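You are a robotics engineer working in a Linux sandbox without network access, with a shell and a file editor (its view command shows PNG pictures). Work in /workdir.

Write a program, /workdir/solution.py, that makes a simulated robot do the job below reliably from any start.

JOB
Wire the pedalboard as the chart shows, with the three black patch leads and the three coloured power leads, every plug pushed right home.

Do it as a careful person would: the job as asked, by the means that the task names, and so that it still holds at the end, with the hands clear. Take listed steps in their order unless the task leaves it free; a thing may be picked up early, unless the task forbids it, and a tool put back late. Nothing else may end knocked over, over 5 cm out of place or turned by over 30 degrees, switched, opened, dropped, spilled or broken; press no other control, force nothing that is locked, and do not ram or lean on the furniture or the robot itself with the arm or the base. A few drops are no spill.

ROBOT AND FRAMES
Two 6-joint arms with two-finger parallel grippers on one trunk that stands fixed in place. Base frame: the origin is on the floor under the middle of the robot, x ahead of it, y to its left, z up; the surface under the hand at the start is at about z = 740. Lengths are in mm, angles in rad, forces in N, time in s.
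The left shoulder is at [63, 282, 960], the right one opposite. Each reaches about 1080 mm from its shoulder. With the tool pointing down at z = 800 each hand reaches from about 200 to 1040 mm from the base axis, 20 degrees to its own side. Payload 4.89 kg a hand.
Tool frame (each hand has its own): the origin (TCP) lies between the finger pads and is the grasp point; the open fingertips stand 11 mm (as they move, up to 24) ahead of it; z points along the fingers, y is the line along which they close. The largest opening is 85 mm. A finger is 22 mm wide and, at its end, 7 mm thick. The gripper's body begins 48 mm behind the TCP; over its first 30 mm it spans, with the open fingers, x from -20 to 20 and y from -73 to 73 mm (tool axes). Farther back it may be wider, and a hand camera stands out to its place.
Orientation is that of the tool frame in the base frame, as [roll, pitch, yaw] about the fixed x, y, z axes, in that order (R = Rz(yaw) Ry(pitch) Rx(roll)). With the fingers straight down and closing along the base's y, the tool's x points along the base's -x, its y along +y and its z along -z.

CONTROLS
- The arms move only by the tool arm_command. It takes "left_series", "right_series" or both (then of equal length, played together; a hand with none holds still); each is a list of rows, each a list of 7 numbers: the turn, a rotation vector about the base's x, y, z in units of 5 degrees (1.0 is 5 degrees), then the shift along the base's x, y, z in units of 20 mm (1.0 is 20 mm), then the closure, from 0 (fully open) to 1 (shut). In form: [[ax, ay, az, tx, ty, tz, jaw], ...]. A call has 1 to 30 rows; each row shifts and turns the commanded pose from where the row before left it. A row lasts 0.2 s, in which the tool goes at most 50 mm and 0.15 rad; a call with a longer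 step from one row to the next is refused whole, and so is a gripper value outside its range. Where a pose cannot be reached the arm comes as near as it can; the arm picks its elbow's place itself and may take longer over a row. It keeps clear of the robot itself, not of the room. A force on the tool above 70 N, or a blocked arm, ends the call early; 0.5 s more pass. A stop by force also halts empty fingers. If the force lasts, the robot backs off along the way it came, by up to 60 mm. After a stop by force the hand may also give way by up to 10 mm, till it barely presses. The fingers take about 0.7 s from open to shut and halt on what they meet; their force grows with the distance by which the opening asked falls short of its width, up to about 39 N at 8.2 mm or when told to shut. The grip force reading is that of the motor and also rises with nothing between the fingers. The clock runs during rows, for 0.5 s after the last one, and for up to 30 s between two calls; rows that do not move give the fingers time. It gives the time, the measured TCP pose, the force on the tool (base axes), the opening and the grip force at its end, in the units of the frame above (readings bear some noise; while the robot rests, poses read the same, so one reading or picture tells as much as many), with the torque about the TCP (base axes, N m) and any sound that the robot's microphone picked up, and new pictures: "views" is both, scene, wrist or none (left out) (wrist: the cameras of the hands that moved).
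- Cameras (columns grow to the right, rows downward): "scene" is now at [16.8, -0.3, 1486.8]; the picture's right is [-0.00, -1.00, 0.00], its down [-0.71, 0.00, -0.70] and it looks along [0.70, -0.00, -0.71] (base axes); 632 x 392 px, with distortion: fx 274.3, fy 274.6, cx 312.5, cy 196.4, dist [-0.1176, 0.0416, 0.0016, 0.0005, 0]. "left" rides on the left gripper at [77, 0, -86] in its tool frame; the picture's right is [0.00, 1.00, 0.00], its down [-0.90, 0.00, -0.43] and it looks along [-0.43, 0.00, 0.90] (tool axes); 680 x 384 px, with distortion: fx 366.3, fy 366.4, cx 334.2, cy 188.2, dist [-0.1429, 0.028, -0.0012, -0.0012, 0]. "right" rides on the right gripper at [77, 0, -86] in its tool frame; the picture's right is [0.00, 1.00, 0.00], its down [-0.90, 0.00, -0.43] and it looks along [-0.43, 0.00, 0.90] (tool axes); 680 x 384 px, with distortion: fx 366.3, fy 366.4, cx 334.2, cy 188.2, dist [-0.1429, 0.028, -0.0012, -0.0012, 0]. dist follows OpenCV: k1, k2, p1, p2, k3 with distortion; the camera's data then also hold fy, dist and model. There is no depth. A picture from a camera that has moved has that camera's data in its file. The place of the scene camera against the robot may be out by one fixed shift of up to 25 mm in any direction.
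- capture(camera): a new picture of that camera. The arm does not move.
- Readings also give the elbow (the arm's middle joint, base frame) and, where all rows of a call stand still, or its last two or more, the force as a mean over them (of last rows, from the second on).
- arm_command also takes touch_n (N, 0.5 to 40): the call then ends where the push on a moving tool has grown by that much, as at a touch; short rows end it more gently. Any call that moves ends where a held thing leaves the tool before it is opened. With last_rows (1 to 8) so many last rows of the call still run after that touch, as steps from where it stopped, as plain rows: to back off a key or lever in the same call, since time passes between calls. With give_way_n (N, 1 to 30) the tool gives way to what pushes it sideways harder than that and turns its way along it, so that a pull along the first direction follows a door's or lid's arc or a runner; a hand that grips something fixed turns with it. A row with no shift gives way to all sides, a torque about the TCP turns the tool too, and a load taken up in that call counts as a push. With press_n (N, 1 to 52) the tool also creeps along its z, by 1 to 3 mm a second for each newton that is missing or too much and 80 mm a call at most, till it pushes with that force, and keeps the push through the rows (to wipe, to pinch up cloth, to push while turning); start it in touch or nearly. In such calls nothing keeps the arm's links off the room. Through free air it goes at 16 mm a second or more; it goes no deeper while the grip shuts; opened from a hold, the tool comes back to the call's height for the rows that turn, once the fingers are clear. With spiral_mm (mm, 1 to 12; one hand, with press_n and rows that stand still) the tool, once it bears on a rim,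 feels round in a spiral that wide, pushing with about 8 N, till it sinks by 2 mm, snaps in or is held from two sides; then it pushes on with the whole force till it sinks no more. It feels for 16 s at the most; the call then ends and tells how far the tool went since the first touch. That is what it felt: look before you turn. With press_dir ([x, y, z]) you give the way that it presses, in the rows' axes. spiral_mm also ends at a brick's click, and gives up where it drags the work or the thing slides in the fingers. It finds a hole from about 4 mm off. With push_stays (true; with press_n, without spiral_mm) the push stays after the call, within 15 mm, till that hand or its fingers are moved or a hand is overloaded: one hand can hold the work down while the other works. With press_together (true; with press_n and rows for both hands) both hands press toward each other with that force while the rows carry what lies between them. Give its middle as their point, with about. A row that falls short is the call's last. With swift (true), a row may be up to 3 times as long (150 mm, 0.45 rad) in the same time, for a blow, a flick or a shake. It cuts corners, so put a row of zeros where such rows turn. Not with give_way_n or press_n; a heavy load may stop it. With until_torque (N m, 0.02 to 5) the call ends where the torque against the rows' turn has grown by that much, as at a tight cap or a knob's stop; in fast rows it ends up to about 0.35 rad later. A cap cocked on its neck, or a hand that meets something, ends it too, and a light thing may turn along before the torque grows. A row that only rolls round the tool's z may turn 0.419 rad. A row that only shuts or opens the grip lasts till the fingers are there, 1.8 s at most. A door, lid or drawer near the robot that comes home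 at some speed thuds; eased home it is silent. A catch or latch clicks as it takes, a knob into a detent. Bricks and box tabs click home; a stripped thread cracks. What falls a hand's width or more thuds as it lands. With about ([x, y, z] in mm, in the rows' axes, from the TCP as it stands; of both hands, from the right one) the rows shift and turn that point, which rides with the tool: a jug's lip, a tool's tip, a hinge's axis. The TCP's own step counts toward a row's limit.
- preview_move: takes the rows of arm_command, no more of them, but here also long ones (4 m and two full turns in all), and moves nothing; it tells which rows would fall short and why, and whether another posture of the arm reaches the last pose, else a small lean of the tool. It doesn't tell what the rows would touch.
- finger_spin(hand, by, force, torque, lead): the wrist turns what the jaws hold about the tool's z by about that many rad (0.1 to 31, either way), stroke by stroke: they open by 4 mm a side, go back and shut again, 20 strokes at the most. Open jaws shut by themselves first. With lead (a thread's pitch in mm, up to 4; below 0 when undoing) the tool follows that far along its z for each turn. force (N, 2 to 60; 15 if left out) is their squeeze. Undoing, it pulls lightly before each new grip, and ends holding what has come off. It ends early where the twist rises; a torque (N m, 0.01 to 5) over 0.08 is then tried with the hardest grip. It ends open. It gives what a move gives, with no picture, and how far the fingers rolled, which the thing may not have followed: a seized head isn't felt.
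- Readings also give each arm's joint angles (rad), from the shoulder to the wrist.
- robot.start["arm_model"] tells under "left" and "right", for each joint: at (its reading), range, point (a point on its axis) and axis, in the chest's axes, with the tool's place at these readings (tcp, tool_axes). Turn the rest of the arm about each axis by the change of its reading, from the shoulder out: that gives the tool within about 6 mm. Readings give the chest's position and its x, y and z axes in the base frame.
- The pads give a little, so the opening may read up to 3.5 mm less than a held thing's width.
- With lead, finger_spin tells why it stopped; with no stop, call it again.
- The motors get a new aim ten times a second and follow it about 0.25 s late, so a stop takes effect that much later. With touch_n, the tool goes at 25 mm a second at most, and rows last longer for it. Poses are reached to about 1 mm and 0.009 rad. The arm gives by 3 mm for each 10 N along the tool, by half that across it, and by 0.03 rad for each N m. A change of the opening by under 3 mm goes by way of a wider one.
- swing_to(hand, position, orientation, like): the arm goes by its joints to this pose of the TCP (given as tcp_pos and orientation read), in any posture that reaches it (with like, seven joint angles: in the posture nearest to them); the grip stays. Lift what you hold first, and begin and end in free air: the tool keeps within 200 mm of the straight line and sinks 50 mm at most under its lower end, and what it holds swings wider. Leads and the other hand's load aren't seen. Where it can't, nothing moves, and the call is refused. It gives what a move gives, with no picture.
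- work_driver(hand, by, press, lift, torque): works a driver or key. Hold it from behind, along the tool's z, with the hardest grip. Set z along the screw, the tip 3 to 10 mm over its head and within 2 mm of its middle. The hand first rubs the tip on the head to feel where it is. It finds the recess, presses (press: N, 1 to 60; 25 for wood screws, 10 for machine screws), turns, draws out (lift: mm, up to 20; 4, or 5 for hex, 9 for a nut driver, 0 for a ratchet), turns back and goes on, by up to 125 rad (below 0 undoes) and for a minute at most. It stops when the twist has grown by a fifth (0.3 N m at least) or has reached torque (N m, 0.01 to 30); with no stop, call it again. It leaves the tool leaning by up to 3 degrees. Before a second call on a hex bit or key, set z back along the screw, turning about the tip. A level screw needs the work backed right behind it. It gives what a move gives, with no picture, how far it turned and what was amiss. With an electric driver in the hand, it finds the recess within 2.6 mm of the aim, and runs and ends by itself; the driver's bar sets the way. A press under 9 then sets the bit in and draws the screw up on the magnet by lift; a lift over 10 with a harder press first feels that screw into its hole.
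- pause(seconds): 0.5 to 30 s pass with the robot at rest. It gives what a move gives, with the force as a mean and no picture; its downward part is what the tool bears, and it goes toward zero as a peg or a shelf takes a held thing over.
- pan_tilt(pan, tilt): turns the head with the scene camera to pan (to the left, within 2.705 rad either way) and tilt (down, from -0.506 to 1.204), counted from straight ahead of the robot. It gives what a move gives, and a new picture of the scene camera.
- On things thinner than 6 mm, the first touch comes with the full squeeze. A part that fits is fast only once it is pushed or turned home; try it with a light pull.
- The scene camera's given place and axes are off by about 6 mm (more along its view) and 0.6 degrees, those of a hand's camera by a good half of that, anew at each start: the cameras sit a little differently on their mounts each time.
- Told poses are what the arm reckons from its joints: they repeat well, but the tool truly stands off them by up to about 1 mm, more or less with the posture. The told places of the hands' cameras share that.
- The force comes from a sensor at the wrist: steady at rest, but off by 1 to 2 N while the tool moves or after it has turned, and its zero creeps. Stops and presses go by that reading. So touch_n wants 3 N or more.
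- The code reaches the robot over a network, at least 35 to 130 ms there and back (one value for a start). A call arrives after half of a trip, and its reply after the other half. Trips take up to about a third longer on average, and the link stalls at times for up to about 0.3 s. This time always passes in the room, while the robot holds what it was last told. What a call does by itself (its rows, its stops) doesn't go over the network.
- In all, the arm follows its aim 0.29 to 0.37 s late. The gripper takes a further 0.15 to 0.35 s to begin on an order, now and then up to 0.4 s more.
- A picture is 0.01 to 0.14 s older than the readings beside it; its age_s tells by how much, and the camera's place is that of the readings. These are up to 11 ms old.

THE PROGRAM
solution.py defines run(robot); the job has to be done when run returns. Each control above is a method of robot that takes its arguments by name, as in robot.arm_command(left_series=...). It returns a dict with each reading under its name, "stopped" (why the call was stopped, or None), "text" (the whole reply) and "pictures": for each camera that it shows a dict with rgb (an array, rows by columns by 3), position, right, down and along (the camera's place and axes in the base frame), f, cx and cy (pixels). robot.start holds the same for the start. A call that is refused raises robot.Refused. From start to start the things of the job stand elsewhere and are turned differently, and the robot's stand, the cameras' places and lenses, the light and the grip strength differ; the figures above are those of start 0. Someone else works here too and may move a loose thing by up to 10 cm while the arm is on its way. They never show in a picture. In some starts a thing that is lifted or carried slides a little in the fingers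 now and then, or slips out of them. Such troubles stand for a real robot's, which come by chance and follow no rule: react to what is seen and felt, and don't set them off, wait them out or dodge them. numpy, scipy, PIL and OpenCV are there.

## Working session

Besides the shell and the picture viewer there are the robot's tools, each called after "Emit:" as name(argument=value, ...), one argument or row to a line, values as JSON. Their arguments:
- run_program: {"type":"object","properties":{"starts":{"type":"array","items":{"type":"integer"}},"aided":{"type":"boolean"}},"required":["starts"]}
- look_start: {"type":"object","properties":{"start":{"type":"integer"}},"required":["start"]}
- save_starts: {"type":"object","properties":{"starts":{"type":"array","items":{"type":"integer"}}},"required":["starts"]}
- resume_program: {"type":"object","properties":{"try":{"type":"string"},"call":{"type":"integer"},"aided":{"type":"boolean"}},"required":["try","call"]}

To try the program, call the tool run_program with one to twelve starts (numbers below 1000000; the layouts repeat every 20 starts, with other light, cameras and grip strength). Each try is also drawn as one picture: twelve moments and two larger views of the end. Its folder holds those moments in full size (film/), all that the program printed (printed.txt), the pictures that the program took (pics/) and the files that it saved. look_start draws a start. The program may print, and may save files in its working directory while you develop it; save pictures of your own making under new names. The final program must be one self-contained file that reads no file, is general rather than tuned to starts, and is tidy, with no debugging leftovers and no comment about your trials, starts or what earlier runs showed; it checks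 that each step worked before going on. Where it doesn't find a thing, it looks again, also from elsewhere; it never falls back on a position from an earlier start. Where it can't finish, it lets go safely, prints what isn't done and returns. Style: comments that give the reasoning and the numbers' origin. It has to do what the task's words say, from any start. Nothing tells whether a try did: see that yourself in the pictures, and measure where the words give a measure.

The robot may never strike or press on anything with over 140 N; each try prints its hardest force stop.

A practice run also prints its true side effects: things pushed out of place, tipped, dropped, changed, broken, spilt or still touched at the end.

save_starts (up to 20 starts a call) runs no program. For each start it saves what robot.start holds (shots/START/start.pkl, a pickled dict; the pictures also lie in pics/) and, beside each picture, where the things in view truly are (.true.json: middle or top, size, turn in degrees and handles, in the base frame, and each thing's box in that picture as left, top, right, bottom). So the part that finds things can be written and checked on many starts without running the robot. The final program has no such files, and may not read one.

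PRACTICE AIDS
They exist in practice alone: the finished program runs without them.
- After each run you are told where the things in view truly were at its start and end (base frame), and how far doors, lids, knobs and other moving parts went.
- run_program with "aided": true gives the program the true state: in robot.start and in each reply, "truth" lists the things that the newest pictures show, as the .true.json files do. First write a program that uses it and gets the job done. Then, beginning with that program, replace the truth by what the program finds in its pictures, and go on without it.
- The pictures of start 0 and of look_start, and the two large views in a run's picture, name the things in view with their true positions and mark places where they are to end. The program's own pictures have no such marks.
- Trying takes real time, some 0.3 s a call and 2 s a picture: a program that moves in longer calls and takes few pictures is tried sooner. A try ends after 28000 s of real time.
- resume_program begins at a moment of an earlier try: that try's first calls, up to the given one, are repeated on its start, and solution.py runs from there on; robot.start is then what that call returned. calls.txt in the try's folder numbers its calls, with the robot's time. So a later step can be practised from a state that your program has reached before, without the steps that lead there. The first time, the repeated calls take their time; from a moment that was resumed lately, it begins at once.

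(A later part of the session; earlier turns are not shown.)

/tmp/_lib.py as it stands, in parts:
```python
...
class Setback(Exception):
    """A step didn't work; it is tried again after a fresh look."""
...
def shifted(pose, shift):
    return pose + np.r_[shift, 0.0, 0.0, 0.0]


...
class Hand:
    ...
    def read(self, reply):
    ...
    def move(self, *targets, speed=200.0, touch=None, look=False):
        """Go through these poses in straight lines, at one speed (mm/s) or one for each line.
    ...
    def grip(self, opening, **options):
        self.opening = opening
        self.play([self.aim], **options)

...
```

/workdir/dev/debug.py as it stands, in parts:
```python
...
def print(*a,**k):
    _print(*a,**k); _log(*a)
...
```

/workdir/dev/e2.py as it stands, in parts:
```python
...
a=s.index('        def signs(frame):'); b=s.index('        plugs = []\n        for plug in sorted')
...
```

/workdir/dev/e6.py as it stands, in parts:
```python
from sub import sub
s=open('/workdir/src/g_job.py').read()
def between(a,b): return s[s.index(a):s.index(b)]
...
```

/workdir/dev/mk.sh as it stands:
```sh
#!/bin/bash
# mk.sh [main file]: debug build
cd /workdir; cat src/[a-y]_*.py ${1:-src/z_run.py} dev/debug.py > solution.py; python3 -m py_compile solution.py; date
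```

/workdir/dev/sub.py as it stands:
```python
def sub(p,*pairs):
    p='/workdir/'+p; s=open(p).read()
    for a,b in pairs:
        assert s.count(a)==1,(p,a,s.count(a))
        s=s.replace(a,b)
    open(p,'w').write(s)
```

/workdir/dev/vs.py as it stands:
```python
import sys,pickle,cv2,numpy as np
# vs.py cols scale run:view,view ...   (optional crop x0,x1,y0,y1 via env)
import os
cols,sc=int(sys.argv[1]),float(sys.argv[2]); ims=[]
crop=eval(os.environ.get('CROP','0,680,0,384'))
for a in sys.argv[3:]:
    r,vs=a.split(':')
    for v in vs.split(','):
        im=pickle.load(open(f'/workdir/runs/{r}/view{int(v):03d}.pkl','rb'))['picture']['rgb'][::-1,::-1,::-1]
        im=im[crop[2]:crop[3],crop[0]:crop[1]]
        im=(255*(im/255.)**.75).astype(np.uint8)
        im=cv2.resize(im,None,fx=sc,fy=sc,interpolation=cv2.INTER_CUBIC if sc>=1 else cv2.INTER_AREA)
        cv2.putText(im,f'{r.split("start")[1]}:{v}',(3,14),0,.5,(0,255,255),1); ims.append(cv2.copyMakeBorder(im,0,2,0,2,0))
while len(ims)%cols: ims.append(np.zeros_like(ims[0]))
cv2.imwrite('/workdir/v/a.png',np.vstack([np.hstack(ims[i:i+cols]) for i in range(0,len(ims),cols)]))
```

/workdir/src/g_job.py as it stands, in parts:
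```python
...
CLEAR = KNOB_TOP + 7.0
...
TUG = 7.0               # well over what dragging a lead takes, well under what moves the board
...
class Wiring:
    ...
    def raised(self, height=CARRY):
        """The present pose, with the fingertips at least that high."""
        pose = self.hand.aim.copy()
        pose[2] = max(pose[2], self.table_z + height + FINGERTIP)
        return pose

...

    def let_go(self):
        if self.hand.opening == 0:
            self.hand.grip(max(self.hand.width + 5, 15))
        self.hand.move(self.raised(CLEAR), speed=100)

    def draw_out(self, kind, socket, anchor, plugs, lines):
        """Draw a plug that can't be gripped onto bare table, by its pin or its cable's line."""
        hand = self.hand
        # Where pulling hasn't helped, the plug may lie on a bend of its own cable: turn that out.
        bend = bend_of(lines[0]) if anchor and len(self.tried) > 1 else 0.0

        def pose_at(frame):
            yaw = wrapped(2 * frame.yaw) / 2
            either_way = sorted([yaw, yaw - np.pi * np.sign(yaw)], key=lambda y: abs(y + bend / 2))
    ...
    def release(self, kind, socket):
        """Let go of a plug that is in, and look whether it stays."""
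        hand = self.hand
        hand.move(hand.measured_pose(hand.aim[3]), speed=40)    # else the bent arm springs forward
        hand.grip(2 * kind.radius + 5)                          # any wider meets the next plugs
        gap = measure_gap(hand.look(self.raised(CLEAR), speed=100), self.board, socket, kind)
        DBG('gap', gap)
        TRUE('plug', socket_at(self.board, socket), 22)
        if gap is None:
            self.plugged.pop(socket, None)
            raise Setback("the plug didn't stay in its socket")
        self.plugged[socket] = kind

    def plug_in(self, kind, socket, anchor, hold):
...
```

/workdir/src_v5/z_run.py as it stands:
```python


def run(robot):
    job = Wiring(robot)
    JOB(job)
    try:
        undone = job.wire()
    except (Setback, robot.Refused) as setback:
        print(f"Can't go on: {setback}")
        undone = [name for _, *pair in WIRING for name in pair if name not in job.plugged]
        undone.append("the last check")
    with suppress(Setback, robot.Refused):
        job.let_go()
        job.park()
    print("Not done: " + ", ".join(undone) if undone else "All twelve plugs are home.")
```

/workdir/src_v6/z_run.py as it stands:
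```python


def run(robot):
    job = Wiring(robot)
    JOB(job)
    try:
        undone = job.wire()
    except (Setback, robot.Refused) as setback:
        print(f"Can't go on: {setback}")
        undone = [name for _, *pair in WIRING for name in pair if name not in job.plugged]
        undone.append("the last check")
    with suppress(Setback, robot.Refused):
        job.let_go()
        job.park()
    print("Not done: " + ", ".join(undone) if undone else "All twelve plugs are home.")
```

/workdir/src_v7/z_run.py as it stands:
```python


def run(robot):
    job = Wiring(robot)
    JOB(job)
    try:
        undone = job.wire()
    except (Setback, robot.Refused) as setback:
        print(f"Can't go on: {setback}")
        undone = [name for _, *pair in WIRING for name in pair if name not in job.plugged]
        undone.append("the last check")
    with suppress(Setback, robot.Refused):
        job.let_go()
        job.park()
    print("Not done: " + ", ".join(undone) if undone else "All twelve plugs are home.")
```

```bash
cd /workdir && grep -c "where it was seen" runs/0{17,19,20,23,24,31}_*/printed.txt | grep -v ':0'; echo; cat runs/0{17,19,20,23,24,31}_*/printed.txt | sed 's/^[A-Z 0-9]*: //' | sort | uniq -c | sort -rn; python3 - <<'EOF'
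import glob,re,numpy as np,collections
by=collections.defaultdict(list)
for f in glob.glob('runs/0[1-3]*_start*/log.txt'):
    s=int(re.search(r'start(\d+)',f)[1])
    for m in re.finditer(r'# sockets \[[^\]]*\] \S+ \S+ \[([^\]]*)\] (\S+)',open(f).read()):
        by[s%20].append([*map(float,m[1].split()[:2]),float(m[2])])
print({k:np.ptp(v,axis=0).round().tolist() for k,v in sorted(by.items())})
EOF
CROP=220,90,460,300 python3 dev/vs.py 4 1.4 031_start313:13,19 024_start105:19 031_start233:13
```

```text
runs/017_start45/printed.txt:25
runs/019_start61/printed.txt:1
runs/019_start67/printed.txt:4
runs/020_start80/printed.txt:1
runs/020_start86/printed.txt:14
runs/020_start87/printed.txt:5
runs/020_start88/printed.txt:3
runs/023_start101/printed.txt:1
runs/023_start103/printed.txt:7
runs/023_start107/printed.txt:2
runs/023_start113/printed.txt:2

     64 All twelve plugs are home.
     56 something keeps the fingers from closing round the plug
     55 the plug isn't where it was seen
     24 the fingers shut on nothing
     14 no loose green plug is in sight
     10 the cable isn't where it was seen
      9 no part of the blue lead is within reach
      6 something holds the plug back from its socket
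      1 the plug has slipped in the fingers
      1 the plug doesn't go in
      1 stopped in row 12 (right hand): the held thing left the tool; the commanded pose is now the measured one
      1 no part of the orange lead is within reach
      1 no part of the green lead is within reach
      1 Not done: POWER CHORUS
      1 Not done: FUZZ OUT
      1 Not done: ECHO OUT
      1 Not done: ECHO 9V, POWER CHORUS, CHORUS 9V, FUZZ 9V
{0: [13.0, 6.0, 1.0], 1: [16.0, 6.0, 1.0], 2: [7.0, 6.0, 1.0], 3: [75.0, 26.0, 5.0], 4: [12.0, 6.0, 1.0], 5: [17.0, 5.0, 1.0], 6: [9.0, 5.0, 1.0], 7: [65.0, 44.0, 4.0], 8: [30.0, 10.0, 5.0], 9: [9.0, 9.0, 1.0], 10: [11.0, 8.0, 0.0], 11: [7.0, 8.0, 1.0], 12: [9.0, 5.0, 1.0], 13: [13.0, 8.0, 1.0], 14: [10.0, 5.0, 0.0], 15: [11.0, 5.0, 1.0], 16: [12.0, 7.0, 0.0], 17: [8.0, 10.0, 1.0], 18: [7.0, 8.0, 1.0], 19: [9.0, 5.0, 0.0]}Traceback (most recent call last):
  File "/workdir/dev/vs.py", line 12, in <module>
    im=cv2.resize(im,None,fx=sc,fy=sc,interpolation=cv2.INTER_CUBIC if sc>=1 else cv2.INTER_AREA)
cv2.error: OpenCV(4.12.0) /io/opencv/modules/imgproc/src/resize.cpp:4208: error: (-215:Assertion failed) !ssize.empty() in function 'resize'
```

View /workdir/v/a.png

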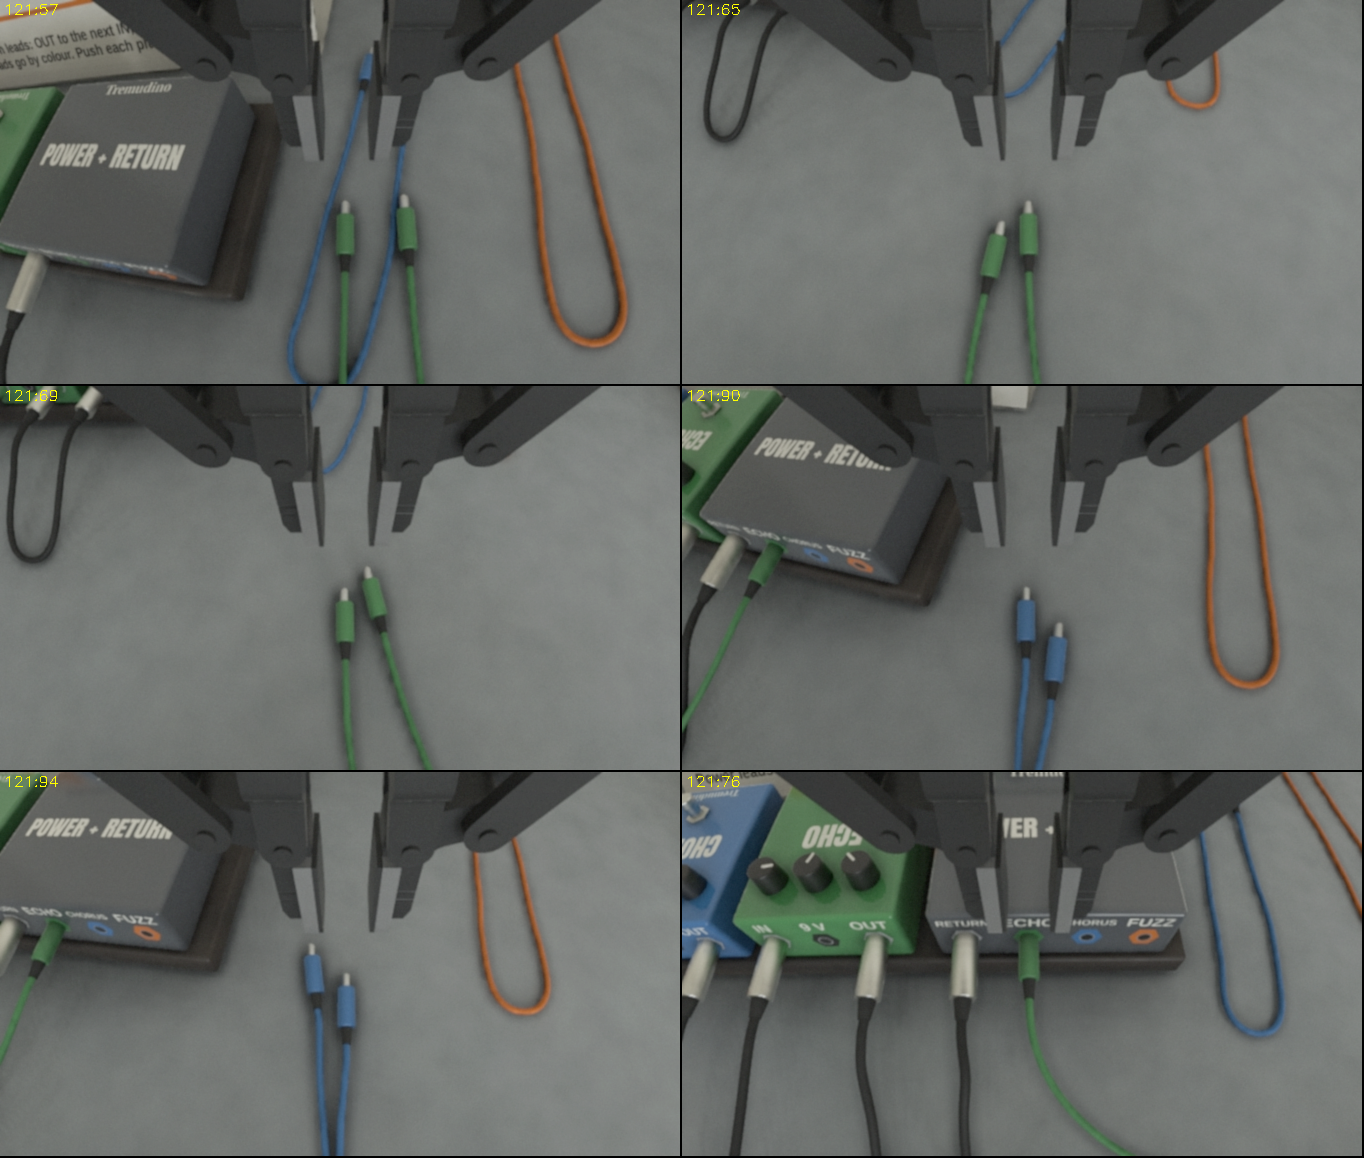

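```bash
cd /workdir && cat dev/vs.py; python3 - <<'EOF'
import glob,re,numpy as np,collections
for f in sorted(glob.glob('runs/0[1-3]*_start*/log.txt')):
    s=int(re.search(r'start(\d+)',f)[1])
    if s%20 not in(3,7,8): continue
    v=[(m[1],[*np.round([*map(float,m[2].split()[:2]),float(m[3])]).astype(int).tolist()]) for m in re.finditer(r'# sockets (\[[^\]]*\]) \S+ \S+ \[([^\]]*)\] (\S+)',open(f).read())]
    if v and np.ptp([b for a,b in v],axis=0).max()>15: print(f,[(a,b) for a,b in v if len(a.split())!=3 and len(a.split())!=4])
EOF
```

```text
import sys,pickle,cv2,numpy as np
# vs.py cols scale run:view,view ...   (optional crop x0,x1,y0,y1 via env)
import os
cols,sc=int(sys.argv[1]),float(sys.argv[2]); ims=[]
crop=eval(os.environ.get('CROP','0,680,0,384'))
for a in sys.argv[3:]:
    r,vs=a.split(':')
    for v in vs.split(','):
        im=pickle.load(open(f'/workdir/runs/{r}/view{int(v):03d}.pkl','rb'))['picture']['rgb'][::-1,::-1,::-1]
        im=im[crop[2]:crop[3],crop[0]:crop[1]]
        im=(255*(im/255.)**.75).astype(np.uint8)
        im=cv2.resize(im,None,fx=sc,fy=sc,interpolation=cv2.INTER_CUBIC if sc>=1 else cv2.INTER_AREA)
        cv2.putText(im,f'{r.split("start")[1]}:{v}',(3,14),0,.5,(0,255,255),1); ims.append(cv2.copyMakeBorder(im,0,2,0,2,0))
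while len(ims)%cols: ims.append(np.zeros_like(ims[0]))
cv2.imwrite('/workdir/v/a.png',np.vstack([np.hstack(ims[i:i+cols]) for i in range(0,len(ims),cols)]))
runs/013_start8/log.txt [('[9.]', [626, 20, -9]), ('[9. 8.]', [627, 22, -9]), ('[ 9.  8. 11. 10.]', [627, 22, -9]), ('[ 9.  8. 11. 10. 10.]', [627, 22, -9]), ('[8.]', [606, 23, -13]), ('[8. 7.]', [606, 23, -12]), ('[8.]', [606, 23, -13]), ('[8. 7.]', [606, 23, -12]), ('[8.]', [606, 23, -13]), ('[8. 7.]', [607, 23, -13]), ('[4.]', [600, 27, -13]), ('[4. 3.]', [607, 24, -13]), ('[4. 2. 4. 5. 5.]', [608, 23, -13])]
runs/017_start47/log.txt [('[9.]', [803, 29, -6]), ('[9. 8.]', [795, 30, -6]), ('[ 9.  8. 12. 10.]', [796, 30, -6]), ('[ 9.  8. 12. 10. 10.]', [796, 30, -6]), ('[4.]', [787, 32, -7]), ('[4. 3.]', [795, 32, -7]), ('[4. 3. 5. 5. 5.]', [795, 31, -6])]
runs/019_start67/log.txt [('[9.]', [800, 30, -6]), ('[9. 8.]', [796, 31, -6]), ('[ 9.  8. 13. 10.]', [796, 31, -6]), ('[ 9.  8. 13. 10. 10.]', [796, 31, -7]), ('[5.]', [778, 38, -6]), ('[5. 4.]', [778, 38, -5]), ('[5.]', [776, 39, -6]), ('[5. 4.]', [776, 39, -6]), ('[5.]', [761, 49, -7]), ('[5. 5.]', [761, 50, -7]), ('[5.]', [741, 69, -9]), ('[5. 5.]', [741, 69, -9]), ('[6.]', [741, 69, -9]), ('[6. 5.]', [741, 69, -9]), ('[4.]', [739, 71, -9]), ('[4. 3.]', [739, 69, -10]), ('[4. 3. 7. 5. 5.]', [740, 68, -9]), ('[2.]', [738, 68, -10]), ('[2. 1.]', [739, 68, -9])]
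runs/023_start103/log.txt [('[9.]', [814, 20, -3]), ('[9. 8.]', [811, 24, -3]), ('[ 9.  8. 13. 10.]', [811, 24, -3]), ('[ 9.  8. 13. 10. 10.]', [811, 24, -3]), ('[4.]', [805, 28, -3]), ('[4. 3.]', [810, 26, -3]), ('[4. 3. 6. 5. 5.]', [810, 25, -3]), ('[4.]', [810, 25, -3]), ('[4. 4.]', [810, 25, -3]), ('[4.]', [810, 25, -3]), ('[4. 4.]', [810, 25, -3]), ('[4.]', [810, 26, -3]), ('[4. 3.]', [810, 25, -3]), ('[4.]', [810, 25, -3]), ('[4. 4.]', [810, 25, -3]), ('[4.]', [810, 25, -3]), ('[4. 4.]', [810, 25, -3]), ('[4.]', [810, 26, -3]), ('[4. 3.]', [810, 25, -3]), ('[3.]', [810, 26, -3]), ('[3. 2.]', [810, 25, -3]), ('[1.]', [751, 2, -5]), ('[1. 1.]', [748, 2, -5]), ('[1.]', [750, 2, -5]), ('[1. 1.]', [749, 2, -5]), ('[1.]', [740, 3, -8]), ('[1. 1.]', [749, 2, -5]), ('[2.]', [748, 2, -5]), ('[2. 2.]', [748, 2, -5]), ('[2.]', [748, 2, -5]), ('[2. 1.]', [749, 2, -5]), ('[2.]', [748, 2, -5]), ('[2. 1.]', [748, 2, -5])]
```

```bash
cd /workdir && a=$(grep -n 'sockets \[3. 2.\]' runs/023_start103/log.txt | head -1 | cut -d: -f1); b=$(grep -n 'sockets \[1.\]' runs/023_start103/log.txt | head -1| cut -d: -f1); echo $a $b; sed -n "${a},${b}p" runs/023_start103/log.txt | python3 -c "
import sys,re,numpy as np
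L=sys.stdin.read().split('\n')
for i,l in enumerate(L):
    m=re.search(r'F=(\[[^]]*\])',l)
    if (m and np.linalg.norm(eval(m[1]))>5) or (l and l[0] not in '> ') or '====' in l or 'draw' in l: print(i,l[:170])
" | head -60
```

```text
1298 1604
30 > 646 t=1945.1 r=3217 arm r n=3 {'touch_n': 10.135631442308782} p=[782.8, -177.4, 801.9] F=[-5.8, -1.0, 0.9] w=9.7 g=41.8  {'heard': 'snap'}
32 > 647 t=1946.0 r=3219 arm r n=1  p=[783.7, -177.6, 802.0] F=[-7.4, -1.0, 1.5] w=9.7 g=42.1  
34 > 648 t=1946.9 r=3222 arm r n=1  p=[783.8, -177.6, 802.1] F=[-12.7, -1.3, 2.6] w=9.7 g=41.0  
42    # ===== FUZZ 9V
70 > 664 t=1995.8 r=3340 arm l n=6 {'touch_n': 14.0} p=[797.4, 200.3, 802.5] F=[-4.7, 2.0, 1.9] w=10.1 g=41.6  
72 > 665 t=1997.1 r=3346 arm l n=3 {'touch_n': 8.43769649139421} p=[803.1, 200.2, 802.4] F=[-6.3, 2.0, 0.4] w=10.1 g=41.4  {'heard': 'snap'}
74 > 666 t=1998.0 r=3349 arm l n=1  p=[803.4, 200.1, 802.5] F=[-10.2, 2.6, 1.5] w=10.1 g=41.6  
82    # ===== inspect
88    # ===== ECHO 9V
104    # draw CABLE 116.0 0
105 > 680 t=2030.5 r=3396 arm r n=14  p=[647.2, -106.1, 856.0] F=[-0.2, 0.2, -10.4] w=20.2 g=0.0  
108 > 681 t=2036.1 r=3402 arm r n=24  p=[646.3, -93.4, 786.5] F=[0.7, -1.1, 9.7] w=10.1 g=0.1  
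116 > 688 t=2057.4 r=3468 arm r n=11  p=[579.9, -112.8, 999.5] F=[-0.3, 0.8, -10.2] w=85.0 g=0.1  
118 > 689 t=2059.4 r=3470 arm r n=6  p=[749.7, -121.0, 999.0] F=[-0.7, 1.0, -9.3] w=85.0 g=0.2  
121 > 690 t=2066.3 r=3477 arm r n=22  p=[660.7, -138.4, 855.4] F=[-2.4, 0.7, -24.9] w=15.8 g=0.1  
125 > 691 t=2068.4 r=3480 arm r n=4  p=[671.0, -130.0, 786.3] F=[-2.6, 0.8, -24.9] w=15.8 g=0.0  
127 > 693 t=2072.8 r=3496 arm r n=1  p=[671.6, -130.1, 773.5] F=[0.8, -1.7, 5.6] w=1.1 g=42.2  
131 ECHO 9V: something keeps the fingers from closing round the plug
133 > 697 t=2081.9 r=3510 arm r n=21  p=[545.5, -122.4, 999.5] F=[1.9, 0.2, 14.5] w=85.3 g=0.0  
135 > 698 t=2083.9 r=3512 arm r n=6  p=[715.3, -130.2, 999.2] F=[1.8, -0.5, 14.8] w=85.3 g=0.0  
137 > 699 t=2087.2 r=3517 arm r n=7  p=[714.2, -350.0, 999.7] F=[2.6, -0.5, 14.2] w=85.3 g=0.0  
139 > 700 t=2089.2 r=3519 arm r n=6  p=[878.0, -359.7, 992.3] F=[1.7, -0.3, 15.0] w=85.3 g=0.1  
141 > 701 t=2090.9 r=3522 arm r n=5  p=[994.8, -369.3, 955.3] F=[1.3, -1.1, 14.8] w=85.3 g=0.1  
143    # draw CABLE 80.0 1
144 > 702 t=2097.0 r=3529 arm r n=13  p=[661.8, -141.2, 856.0] F=[1.7, -1.6, 24.3] w=20.2 g=0.1  
147 > 703 t=2098.6 r=3532 arm r n=4  p=[663.6, -155.8, 785.9] F=[2.1, -1.6, 24.0] w=13.0 g=0.0  
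155 > 710 t=2119.8 r=3622 arm r n=10  p=[619.8, -24.6, 999.5] F=[-0.5, -0.1, -8.3] w=85.3 g=0.0  {'heard': 'pop'}
157 > 711 t=2121.5 r=3624 arm r n=5  p=[771.7, -33.2, 996.3] F=[-0.1, -0.3, -8.4] w=85.3 g=0.0  
159 > 712 t=2124.9 r=3629 arm r n=6  p=[614.8, -114.5, 999.4] F=[-0.1, 0.2, -8.4] w=85.3 g=0.0  
161 > 713 t=2126.8 r=3631 arm r n=6  p=[785.1, -122.9, 999.4] F=[-0.2, 0.2, -8.2] w=85.3 g=0.0  
163 > 714 t=2130.2 r=3636 arm r n=7  p=[646.1, -296.1, 998.9] F=[-0.7, 0.5, -8.2] w=85.3 g=0.1  
165 > 715 t=2132.2 r=3640 arm r n=6  p=[845.8, -306.3, 999.1] F=[-0.8, 0.2, -8.5] w=85.3 g=0.2  
167 > 716 t=2133.9 r=3642 arm r n=5  p=[943.1, -315.8, 965.8] F=[-1.0, -1.1, -8.2] w=85.3 g=0.1  
170 > 717 t=2139.2 r=3649 arm r n=10  p=[714.9, -126.1, 855.1] F=[-1.0, 0.0, -15.0] w=15.8 g=0.0  
172 ECHO 9V: the plug isn't where it was seen
173 > 718 t=2140.6 r=3651 arm r n=1  p=[715.0, -126.3, 855.3] F=[-0.6, -0.1, -15.2] w=15.8 g=0.0  
174 > 719 t=2143.1 r=3654 arm r n=9  p=[579.8, -117.7, 999.2] F=[-0.3, 0.4, -8.5] w=85.3 g=0.1  
176 > 720 t=2145.0 r=3657 arm r n=6  p=[749.9, -126.3, 999.1] F=[-1.2, -0.1, -8.6] w=85.3 g=0.0  
180    # draw CABLE 60.0 0
181 > 721 t=2149.0 r=3662 arm r n=6  p=[656.9, -79.2, 855.6] F=[-0.8, -0.2, -9.0] w=20.5 g=0.0  
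184 > 722 t=2150.5 r=3663 arm r n=4  p=[645.2, -80.5, 785.6] F=[-1.5, -0.5, -8.9] w=14.4 g=0.1  
198 > 732 t=2180.0 r=3745 arm r n=10  p=[701.1, -238.1, 856.0] F=[-0.8, 0.7, -6.8] w=16.9 g=0.1  
202 > 733 t=2181.7 r=3747 arm r n=4  p=[694.0, -228.4, 785.5] F=[-0.9, 1.0, -6.3] w=16.9 g=0.1  
219 > 741 t=2206.9 r=3811 arm r n=6 {'touch_n': 14.0} p=[784.9, -8.4, 802.0] F=[-4.9, 3.6, 1.0] w=10.1 g=41.7  
221 > 742 t=2208.2 r=3817 arm r n=3 {'touch_n': 8.738661240685282} p=[789.7, -8.2, 801.9] F=[-10.0, 2.4, 1.4] w=10.1 g=42.1  {'heard': 'snap'}
223 > 743 t=2209.1 r=3820 arm r n=1  p=[789.9, -8.2, 801.9] F=[-14.2, 1.8, 2.7] w=10.1 g=42.4  
231    # ===== inspect
237    # ===== POWER ECHO
252    # draw CABLE 104.0 89
260 POWER ECHO: the fingers shut on nothing
268 > 764 t=2257.4 r=3918 arm r n=14  p=[693.0, -62.9, 855.4] F=[-0.3, 0.7, -12.2] w=15.8 g=0.0  
272 > 765 t=2259.5 r=3923 arm r n=4  p=[691.2, -50.4, 785.9] F=[-0.2, 1.5, -11.5] w=15.8 g=0.1  
276 POWER ECHO: the fingers shut on nothing
279 > 770 t=2273.4 r=3972 arm r n=13  p=[548.3, -41.8, 998.3] F=[1.7, -0.1, 10.4] w=85.0 g=0.1  
281 > 771 t=2275.4 r=3975 arm r n=6  p=[718.4, -50.1, 998.7] F=[1.4, -0.1, 10.3] w=85.0 g=0.0  
285    # draw CABLE 28.0 0
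286 > 772 t=2279.7 r=3981 arm r n=6  p=[682.4, -11.7, 855.6] F=[1.2, -1.1, 14.4] w=19.4 g=0.1  
289 > 773 t=2281.2 r=3983 arm r n=4  p=[671.8, -16.5, 786.0] F=[1.9, -1.1, 14.2] w=14.0 g=0.0  
296 > 779 t=2300.3 r=4072 arm r n=1  p=[645.1, -106.9, 774.5] F=[5.1, 1.3, 1.7] w=28.4 g=0.2  
297 > 780 t=2302.0 r=4082 arm r n=5  p=[647.3, -107.6, 852.3] F=[18.7, 4.1, -8.0] w=28.1 g=0.0  
```

```bash
cd /workdir && CROP=240,440,40,240 python3 dev/vs.py 4 1.7 031_start313:13,19 024_start105:19 031_start233:13
```

```text
(no output)
```

View /workdir/v/a.png

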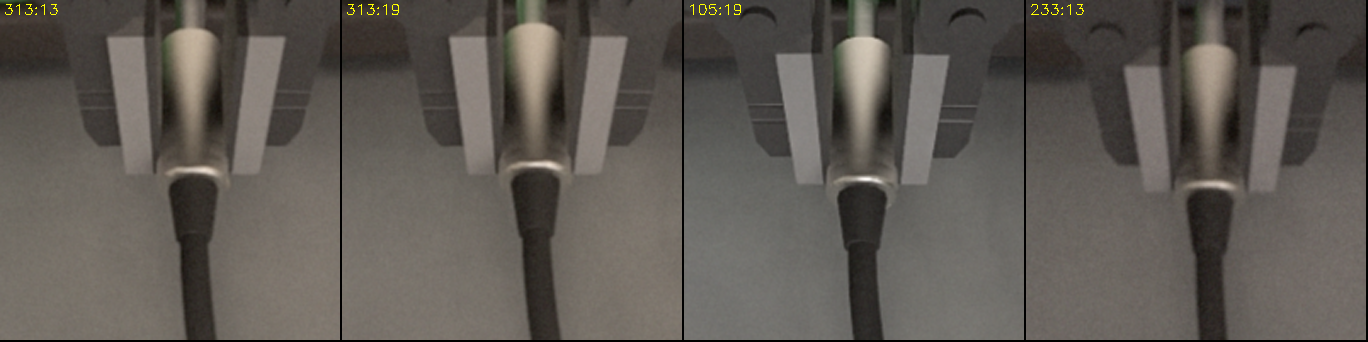

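```bash
cd /workdir && sed -n "1582,1603p" runs/023_start103/log.txt | cut -c1-200; python3 - <<'EOF'
import glob,re,numpy as np
out=[]
for f in sorted(glob.glob('runs/0[1-3]*_start*/log.txt')):
    v=[(eval(m[2]),eval(m[3])) for m in re.finditer(r'arm (\w) n=\d+  p=(\[[^]]*\]) F=(\[[^]]*\])',open(f).read())]
    v=[F for p,F in v if p[2]>845]
    if v and np.abs(v).max()>4: out.append((f.split('/')[1],np.abs(v).max(0).round().tolist()))
print(out)
EOF
CROP=280,400,0,70 python3 dev/vs.py 4 2.8 031_start313:13,19 024_start105:19 031_start233:13; ls runs/023_start103/pics | grep -E '^(77[0-9]|78[0-3])_.*png'
```

```text
   # option [-109.6  -91.6] -72 0.79 197 0 wind 128
   # draw CABLE 28.0 0
> 772 t=2279.7 r=3981 arm r n=6  p=[682.4, -11.7, 855.6] F=[1.2, -1.1, 14.4] w=19.4 g=0.1  
   # view 323
   # cable 28.0 [671.5 -15.4 744.8] [0.9 0. ] 0.56
> 773 t=2281.2 r=3983 arm r n=4  p=[671.8, -16.5, 786.0] F=[1.9, -1.1, 14.2] w=14.0 g=0.0  
> 774 t=2285.0 r=3996 arm r n=16 {'touch_n': 4.0} p=[671.5, -16.5, 763.9] F=[-0.7, 0.7, 0.3] w=14.0 g=0.0 stopped in row 16 (right hand): the force on the tool changed by as much as was asked; the 
> 775 t=2286.5 r=4003 arm r n=1  p=[671.5, -16.5, 763.9] F=[-0.6, 0.6, -0.4] w=2.5 g=42.0  
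   # pinch 0.10000000000002274 2.5 [-0.3 -0.3  0.1]
> 776 t=2293.2 r=4037 arm r n=30 {'touch_n': 7.0} p=[645.7, -99.3, 823.9] F=[3.0, 3.4, -1.2] w=2.5 g=41.4  
> 777 t=2294.7 r=4046 arm r n=8 {'touch_n': 7.0} p=[643.8, -107.7, 824.3] F=[3.1, 3.7, -1.0] w=2.5 g=41.4 stopped in row 5 (right hand): the force on the tool changed by as much as was asked; the  
> 778 t=2298.5 r=4065 arm r n=17 {'touch_n': 4.0} p=[643.5, -107.3, 773.0] F=[2.6, 2.3, 1.6] w=2.5 g=42.1 stopped in row 16 (right hand): the force on the tool changed by as much as was asked; the 
> 779 t=2300.3 r=4072 arm r n=1  p=[645.1, -106.9, 774.5] F=[5.1, 1.3, 1.7] w=28.4 g=0.2  
> 780 t=2302.0 r=4082 arm r n=5  p=[647.3, -107.6, 852.3] F=[18.7, 4.1, -8.0] w=28.1 g=0.0  
> 781 t=2305.7 r=4099 arm r n=14  p=[448.3, -401.4, 1199.1] F=[-0.6, -0.2, -2.6] w=27.7 g=0.1  {'heard': 'pop, pop'}
> 782 t=2306.8 r=4101 pan r n=0 {'pan': 0.021, 'tilt': 0.763} p=[448.4, -401.5, 1199.2] F=[-0.6, -0.3, -2.6] w=27.7 g=0.1  
   # board [(1.13, array([722.,   7., 740.])), (1.13, array([722.,   7., 740.])), (1.13, array([722.,   7., 740.])), (0.99, array([1178.,   37.,  740.]))]
> 783 t=2310.9 r=4107 arm r n=15  p=[653.7, 82.4, 1025.2] F=[-1.7, -0.7, -2.7] w=19.4 g=0.0  
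   # view 324
   # board [(0.79, array([721.,  12., 740.])), (1.04, array([750.,   1., 740.])), (0.64, array([701.,  26., 740.]))]
> 784 t=2313.8 r=4112 arm r n=6  p=[702.5, 147.9, 860.1] F=[-1.5, -2.4, -2.7] w=19.4 g=0.0  
   # view 325
[('013_start0', [6.0, 5.0, 2.0]), ('013_start13', [3.0, 3.0, 8.0]), ('013_start3', [5.0, 2.0, 2.0]), ('013_start7', [5.0, 5.0, 4.0]), ('013_start8', [18.0, 10.0, 9.0]), ('014_start21', [6.0, 2.0, 2.0]), ('014_start22', [7.0, 6.0, 2.0]), ('014_start24', [4.0, 3.0, 5.0]), ('014_start26', [4.0, 6.0, 4.0]), ('014_start34', [2.0, 6.0, 3.0]), ('014_start35', [2.0, 9.0, 5.0]), ('014_start38', [2.0, 5.0, 3.0]), ('015_start21', [7.0, 2.0, 3.0]), ('015_start22', [7.0, 6.0, 2.0]), ('015_start34', [2.0, 6.0, 5.0]), ('015_start35', [2.0, 9.0, 5.0]), ('017_start40', [5.0, 10.0, 4.0]), ('017_start45', [8.0, 3.0, 9.0]), ('017_start46', [5.0, 4.0, 9.0]), ('017_start47', [7.0, 3.0, 5.0]), ('017_start48', [2.0, 8.0, 5.0]), ('017_start52', [2.0, 3.0, 5.0]), ('017_start53', [3.0, 3.0, 5.0]), ('017_start57', [2.0, 2.0, 6.0]), ('017_start58', [6.0, 4.0, 5.0]), ('017_start59', [4.0, 2.0, 2.0]), ('018_start45', [8.0, 2.0, 9.0]), ('019_start61', [12.0, 4.0, 1.0]), ('019_start62', [5.0, 4.0, 4.0]), ('019_start64', [4.0, 2.0, 2.0]), ('019_start65', [3.0, 4.0, 8.0]), ('019_start66', [3.0, 5.0, 10.0]), ('019_start69', [3.0, 2.0, 5.0]), ('019_start70', [4.0, 3.0, 8.0]), ('019_start78', [6.0, 7.0, 2.0]), ('020_start80', [6.0, 7.0, 3.0]), ('020_start81', [4.0, 5.0, 7.0]), ('020_start85', [4.0, 2.0, 6.0]), ('020_start86', [8.0, 4.0, 4.0]), ('020_start87', [2.0, 2.0, 6.0]), ('020_start92', [6.0, 3.0, 2.0]), ('020_start93', [2.0, 2.0, 6.0]), ('020_start96', [4.0, 3.0, 2.0]), ('020_start97', [2.0, 5.0, 5.0]), ('023_start100', [5.0, 5.0, 7.0]), ('023_start101', [3.0, 4.0, 4.0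]), ('023_start103', [19.0, 4.0, 25.0]), ('023_start104', [6.0, 5.0, 9.0]), ('023_start108', [3.0, 8.0, 4.0]), ('023_start112', [6.0, 2.0, 3.0]), ('024_start102', [6.0, 4.0, 7.0]), ('024_start109', [2.0, 4.0, 11.0]), ('024_start110', [4.0, 4.0, 4.0]), ('024_start111', [3.0, 4.0, 2.0]), ('024_start115', [4.0, 5.0, 3.0]), ('024_start123', [4.0, 3.0, 4.0]), ('024_start127', [3.0, 4.0, 6.0]), ('024_start133', [3.0, 6.0, 2.0]), ('031_start211', [2.0, 3.0, 5.0]), ('031_start218', [3.0, 6.0, 4.0]), ('031_start220', [3.0, 7.0, 4.0]), ('031_start233', [5.0, 5.0, 3.0]), ('031_start263', [10.0, 4.0, 5.0]), ('031_start290', [4.0, 5.0, 6.0]), ('031_start294', [11.0, 2.0, 8.0]), ('031_start299', [3.0, 7.0, 4.0]), ('031_start315', [2.0, 4.0, 4.0]), ('031_start317', [4.0, 5.0, 2.0])]
771_right.png
772_right.png
773_right.png
774_right.png
775_right.png
776_right.png
777_right.png
778_right.png
780_right.png
781_right.png
782_right.png
```

View /workdir/v/a.png

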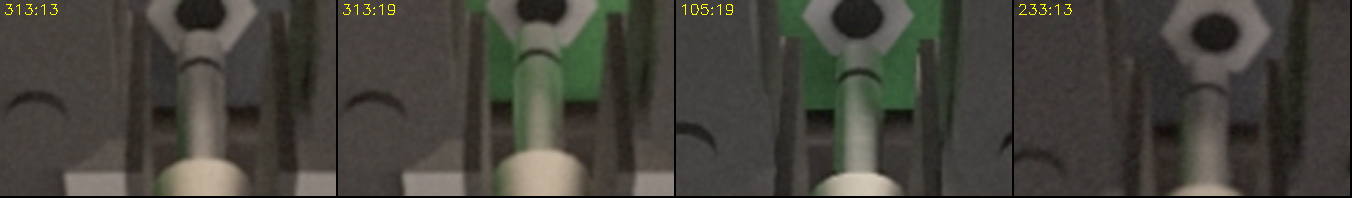

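```bash
cd /workdir && cat dev/rs.py dev/main_rs.py; sed -n '778,783p' runs/023_start103/calls.txt | cut -c1-160
cat > solution.py <<'EOF'
def run(robot):
    print(robot.start["text"][:600])
    robot.capture(camera="right")
    robot.capture(camera="scene")
EOF
```

```text
# rs.py run call [code]: debug build that resumes with the state of that moment
import sys,re,glob,pickle,subprocess
run,call=sys.argv[1],int(sys.argv[2]); code=sys.argv[3] if len(sys.argv)>3 else 'pass'
L=open(f'/workdir/runs/{run}/log.txt').read().split(f'\n> {call+1} ')[0]
done=[p.split('\n')[0].strip() for p in L.split('=====')[1:] if re.search(r'# gap -?\d',p)]
M={}
for f in sorted(glob.glob(f'/workdir/runs/{run}/view*.pkl')):
    d=pickle.load(open(f,'rb'))
    if d['call']>call: break
    M[d['side']]=d['mount'].tolist(); side=d['side']; B=d['board']
m=open('/workdir/src/z_run.py').read().replace('    JOB(job)\n',f'''    JOB(job)
    job.plugged={{n:k for k,*p in WIRING for n in p if n in {done}}}
    for s,m in {M}.items():
        h=getattr(job,s); h.mount=np.array(m); h.calibrated=any(m)
    job.hand=job.{side}; job.board=Frame(np.array({B[0].tolist()}),{float(B[1])}); job.located=True; job.table_z={float(B[0][2])}
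    {code}
''')
open('/workdir/dev/main_rs.py','w').write(m); print(done,side)
subprocess.run(['/workdir/dev/mk.sh','dev/main_rs.py'])


def run(robot):
    job = Wiring(robot)
    JOB(job)
    job.plugged={n:k for k,*p in WIRING for n in p if n in ['RETURN', 'ECHO OUT', 'ECHO IN', 'CHORUS OUT', 'CHORUS IN', 'FUZZ OUT', 'ECHO 9V', 'POWER ECHO', 'CHORUS 9V']}
    for s,m in {'left': [-1.5217353897573922, -0.3694865477269802, -4.3384709576679255, 0.0016165549550862155, 0.0010185949420356212, -0.0043841008553933145], 'right': [-1.9879426816100174, 1.7092060389172279, -0.9065854712474775, 0.004359053776803521, 0.0002662567264394456, -0.003532198772013498]}.items():
        h=getattr(job,s); h.mount=np.array(m); h.calibrated=any(m)
    job.hand=job.right; job.board=Frame(np.array([682.1940456734205, -40.124311806762734, 740.1]),0.015503930982039248); job.located=True; job.table_z=740.1
    globals()["ATTEMPTS"]=5; job.survey_at(-100,0); job.mend(job.unplug,"CHORUS 9V")
    try:
        undone = job.wire()
    except (Setback, robot.Refused) as setback:
        print(f"Can't go on: {setback}")
        undone = [name for _, *pair in WIRING for name in pair if name not in job.plugged]
        undone.append("the last check")
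    with suppress(Setback, robot.Refused):
        job.let_go()
        job.park()
    print("Not done: " + ", ".join(undone) if undone else "All twelve plugs are home.")
778 2298.5 s arm_command
779 2300.3 s arm_command
780 2302.0 s arm_command
781 2305.7 s arm_command
782 2306.8 s pan_tilt
783 2310.9 s arm_command
```

```bash
cd /workdir && python3 dev/rs.py 023_start103 779 'h=job.hand; h.picture=None; h.view(); print(h.move(job.raised(CLEAR),speed=25,touch=TUG),h.force); h.view(); h.move(job.raised(CLEAR),speed=50); print(h.force); h.view(); return'
```

```text
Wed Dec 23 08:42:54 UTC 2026
['RETURN', 'ECHO OUT', 'ECHO IN', 'CHORUS OUT', 'CHORUS IN', 'FUZZ OUT', 'POWER ECHO', 'POWER ECHO', 'POWER CHORUS', 'CHORUS 9V', 'POWER FUZZ', 'FUZZ 9V', 'ECHO 9V'] right
```

Emit:
resume_program(
  try="023_start103",
  call=779,
)

```text
start 103: the program ran to its end; ended at 2305 s after 5 calls; force stops 0; side effects: pb lead chorus is still touched; pb lead fuzz is still touched; picture: runs/032_start103/film.png
truly, at the start (base frame, mm): black patch lead middle [666.0, 349.0, 744.0]; patch plug middle [753.0, 315.0, 746.0], turned -122.0 degrees; patch plug middle [735.0, 286.0, 746.0], turned -122.0 degrees; black patch lead middle [845.0, 416.0, 744.0]; patch plug middle [938.0, 404.0, 746.0], turned -108.0 degrees; patch plug middle [928.0, 371.0, 746.0], turned -108.0 degrees; black patch lead middle [819.0, 538.0, 744.0]; patch plug middle [907.0, 506.0, 746.0], turned -120.0 degrees; patch plug middle [890.0, 476.0, 746.0], turned -120.0 degrees; green power lead middle [668.0, -230.0, 744.0]; green power plug middle [762.0, -245.0, 745.0], turned -110.0 degrees; green power plug middle [731.0, -293.0, 745.0], turned -115.0 degrees; blue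 power lead middle [743.0, -254.0, 742.0]; blue power plug middle [870.0, -280.0, 745.0], turned -110.0 degrees; blue power plug middle [836.0, -303.0, 745.0], turned -93.0 degrees; orange power lead middle [857.0, -467.0, 742.0]
truly, at the end (base frame, mm): black patch lead middle [704.0, -57.0, 775.0]; patch plug middle [797.0, -38.0, 783.0], turned -94.0 degrees; patch plug middle [794.0, -85.0, 783.0], turned -94.0 degrees; black patch lead middle [711.0, 48.0, 774.0]; patch plug middle [804.0, 67.0, 783.0], turned -94.0 degrees; patch plug middle [801.0, 22.0, 783.0], turned -94.0 degrees; black patch lead middle [717.0, 153.0, 775.0]; patch plug middle [810.0, 171.0, 783.0], turned -94.0 degrees; patch plug middle [808.0, 127.0, 783.0], turned -94.0 degrees; green power lead middle [697.0, -86.0, 805.0]; green power plug middle [662.0, -121.0, 761.0], turned -174.0 degrees; green power plug middle [794.0, -9.0, 783.0], turned -90.0 degrees; blue power lead middle [698.0, -56.0, 818.0]; blue power plug middle [799.0, 91.0, 784.0], turned -75.0 degrees; orange power lead middle [697.0, -9.0, 811.0]; orange power plug middle [807.0, 200.0, 783.0], turned -88.0 degrees
True [ 8.6  2.8 -1.6]
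[20.5  7.2 -9. ]
```

```bash
cd /workdir; cut -c1-170 runs/032_start103/log.txt; python3 dev/vs.py 2 1 023_start103:323 032_start103:1,2,3
```

```text
> 1 t=None r=1 cap r n=0 {'camera': 'right'} p=None F=None w=None g=None  {'taken': ''}
   # view 1
> 2 t=2303.6 r=17 arm r n=17 {'touch_n': 7.0} p=[646.0, -107.2, 825.7] F=[8.6, 2.8, -1.6] w=28.4 g=0.2 stopped in row 13 (right hand): the force on the tool changed by as
True [ 8.6  2.8 -1.6]
> 3 t=None r=19 cap r n=0 {'camera': 'right'} p=None F=None w=None g=None  {'taken': ''}
   # view 2
> 4 t=2305.2 r=28 arm r n=4  p=[647.2, -107.7, 853.0] F=[20.5, 7.2, -9.0] w=28.1 g=0.1  
[20.5  7.2 -9. ]
> 5 t=None r=29 cap r n=0 {'camera': 'right'} p=None F=None w=None g=None  {'taken': ''}
   # view 3
```

View /workdir/v/a.png

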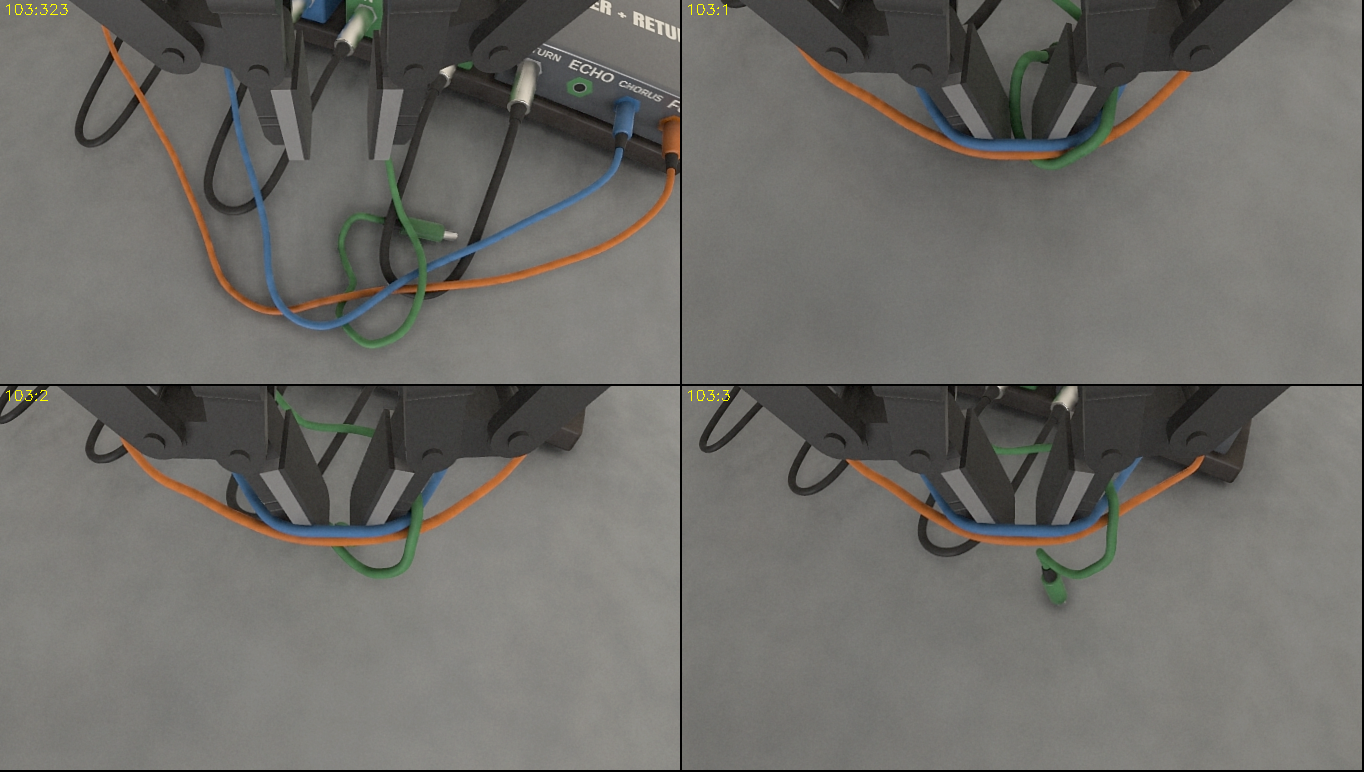

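```bash
cd /workdir && python3 - <<'EOF'
exec(open('dev/sub.py').read())
sub('src/g_job.py',
('''    def let_go(self):
        if self.hand.opening == 0:
            self.hand.grip(max(self.hand.width + 5, 15))
        self.hand.move(self.raised(CLEAR), speed=100)
''','''    def let_go(self):
        """Open the fingers, if they are shut, and lift them clear."""
        hand = self.hand
        if hand.opening == 0:
            hand.grip(max(hand.width + 5, 15))
        for _ in range(4):
            if not hand.move(self.raised(CLEAR), speed=25, touch=TUG):
                return
            # A taut loop of cable clings to the fingers till they give way to its pull.
            pull, self.located = hand.force * [1, 1, 0], False
            hand.move(shifted(hand.aim, 30 * pull / max(np.linalg.norm(pull), 1)), speed=25,
                      touch=TUG)
'''),
('''            self.plugged.pop(socket, None)
            raise Setback("the plug didn't stay in its socket")
''','''            self.plugged.pop(socket, None)
            self.located = False
            raise Setback("the plug didn't stay in its socket")
'''))
EOF
python3 dev/rs.py 023_start103 779 'h=job.hand; job.let_go(); h.view(); job.park(); return'
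```

```text
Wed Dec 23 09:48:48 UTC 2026
['RETURN', 'ECHO OUT', 'ECHO IN', 'CHORUS OUT', 'CHORUS IN', 'FUZZ OUT', 'POWER ECHO', 'POWER ECHO', 'POWER CHORUS', 'CHORUS 9V', 'POWER FUZZ', 'FUZZ 9V', 'ECHO 9V'] right
```

Emit:
resume_program(
  try="023_start103",
  call=779,
)

```text
start 103: the program ran to its end; ended at 2311 s after 5 calls; force stops 0; side effects: none; picture: runs/033_start103/film.png
truly, at the start (base frame, mm): black patch lead middle [666.0, 349.0, 744.0]; patch plug middle [753.0, 315.0, 746.0], turned -122.0 degrees; patch plug middle [735.0, 286.0, 746.0], turned -122.0 degrees; black patch lead middle [845.0, 416.0, 744.0]; patch plug middle [938.0, 404.0, 746.0], turned -108.0 degrees; patch plug middle [928.0, 371.0, 746.0], turned -108.0 degrees; black patch lead middle [819.0, 538.0, 744.0]; patch plug middle [907.0, 506.0, 746.0], turned -120.0 degrees; patch plug middle [890.0, 476.0, 746.0], turned -120.0 degrees; green power lead middle [668.0, -230.0, 744.0]; green power plug middle [762.0, -245.0, 745.0], turned -110.0 degrees; green power plug middle [731.0, -293.0, 745.0], turned -115.0 degrees; blue power lead middle [743.0, -254.0, 742.0]; blue power plug middle [870.0, -280.0, 745.0], turned -110.0 degrees; blue power plug middle [836.0, -303.0, 745.0], turned -93.0 degrees; orange power lead middle [857.0, -467.0, 742.0]
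truly, at the end (base frame, mm): black patch lead middle [706.0, -58.0, 773.0]; patch plug middle [799.0, -38.0, 783.0], turned -93.0 degrees; patch plug middle [796.0, -85.0, 783.0], turned -93.0 degrees; black patch lead middle [712.0, 48.0, 773.0]; patch plug middle [805.0, 66.0, 783.0], turned -94.0 degrees; patch plug middle [802.0, 22.0, 783.0], turned -93.0 degrees; black patch lead middle [718.0, 153.0, 774.0]; patch plug middle [811.0, 171.0, 783.0], turned -94.0 degrees; patch plug middle [808.0, 126.0, 783.0], turned -93.0 degrees; green power lead middle [687.0, -64.0, 770.0]; green power plug middle [699.0, -97.0, 748.0], turned 82.0 degrees; green power plug middle [795.0, -9.0, 783.0], turned -90.0 degrees; blue power lead middle [694.0, -34.0, 770.0]; blue power plug middle [799.0, 96.0, 783.0], turned -90.0 degrees; blue power plug middle [786.0, -147.0, 784.0], turned -94.0 degrees; orange power lead middle [689.0, 8.0, 764.0]
```

```bash
cd /workdir; cut -c1-170 runs/033_start103/log.txt
```

```text
> 1 t=2303.6 r=16 arm r n=17 {'touch_n': 7.0} p=[646.1, -107.2, 826.5] F=[8.6, 2.5, -1.7] w=28.4 g=0.2 stopped in row 14 (right hand): the force on the tool changed by as
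> 2 t=2305.7 r=25 arm r n=7 {'touch_n': 7.0} p=[670.7, -100.2, 826.3] F=[0.2, 0.2, -0.2] w=27.7 g=0.1  
> 3 t=2307.7 r=34 arm r n=6 {'touch_n': 7.0} p=[671.3, -100.2, 856.0] F=[0.2, 0.1, -0.2] w=27.7 g=0.1  
> 4 t=None r=35 cap r n=0 {'camera': 'right'} p=None F=None w=None g=None  {'taken': ''}
   # view 1
> 5 t=2311.3 r=39 arm r n=14  p=[445.9, -401.3, 1200.3] F=[0.8, 0.3, -3.2] w=27.7 g=0.2  
```

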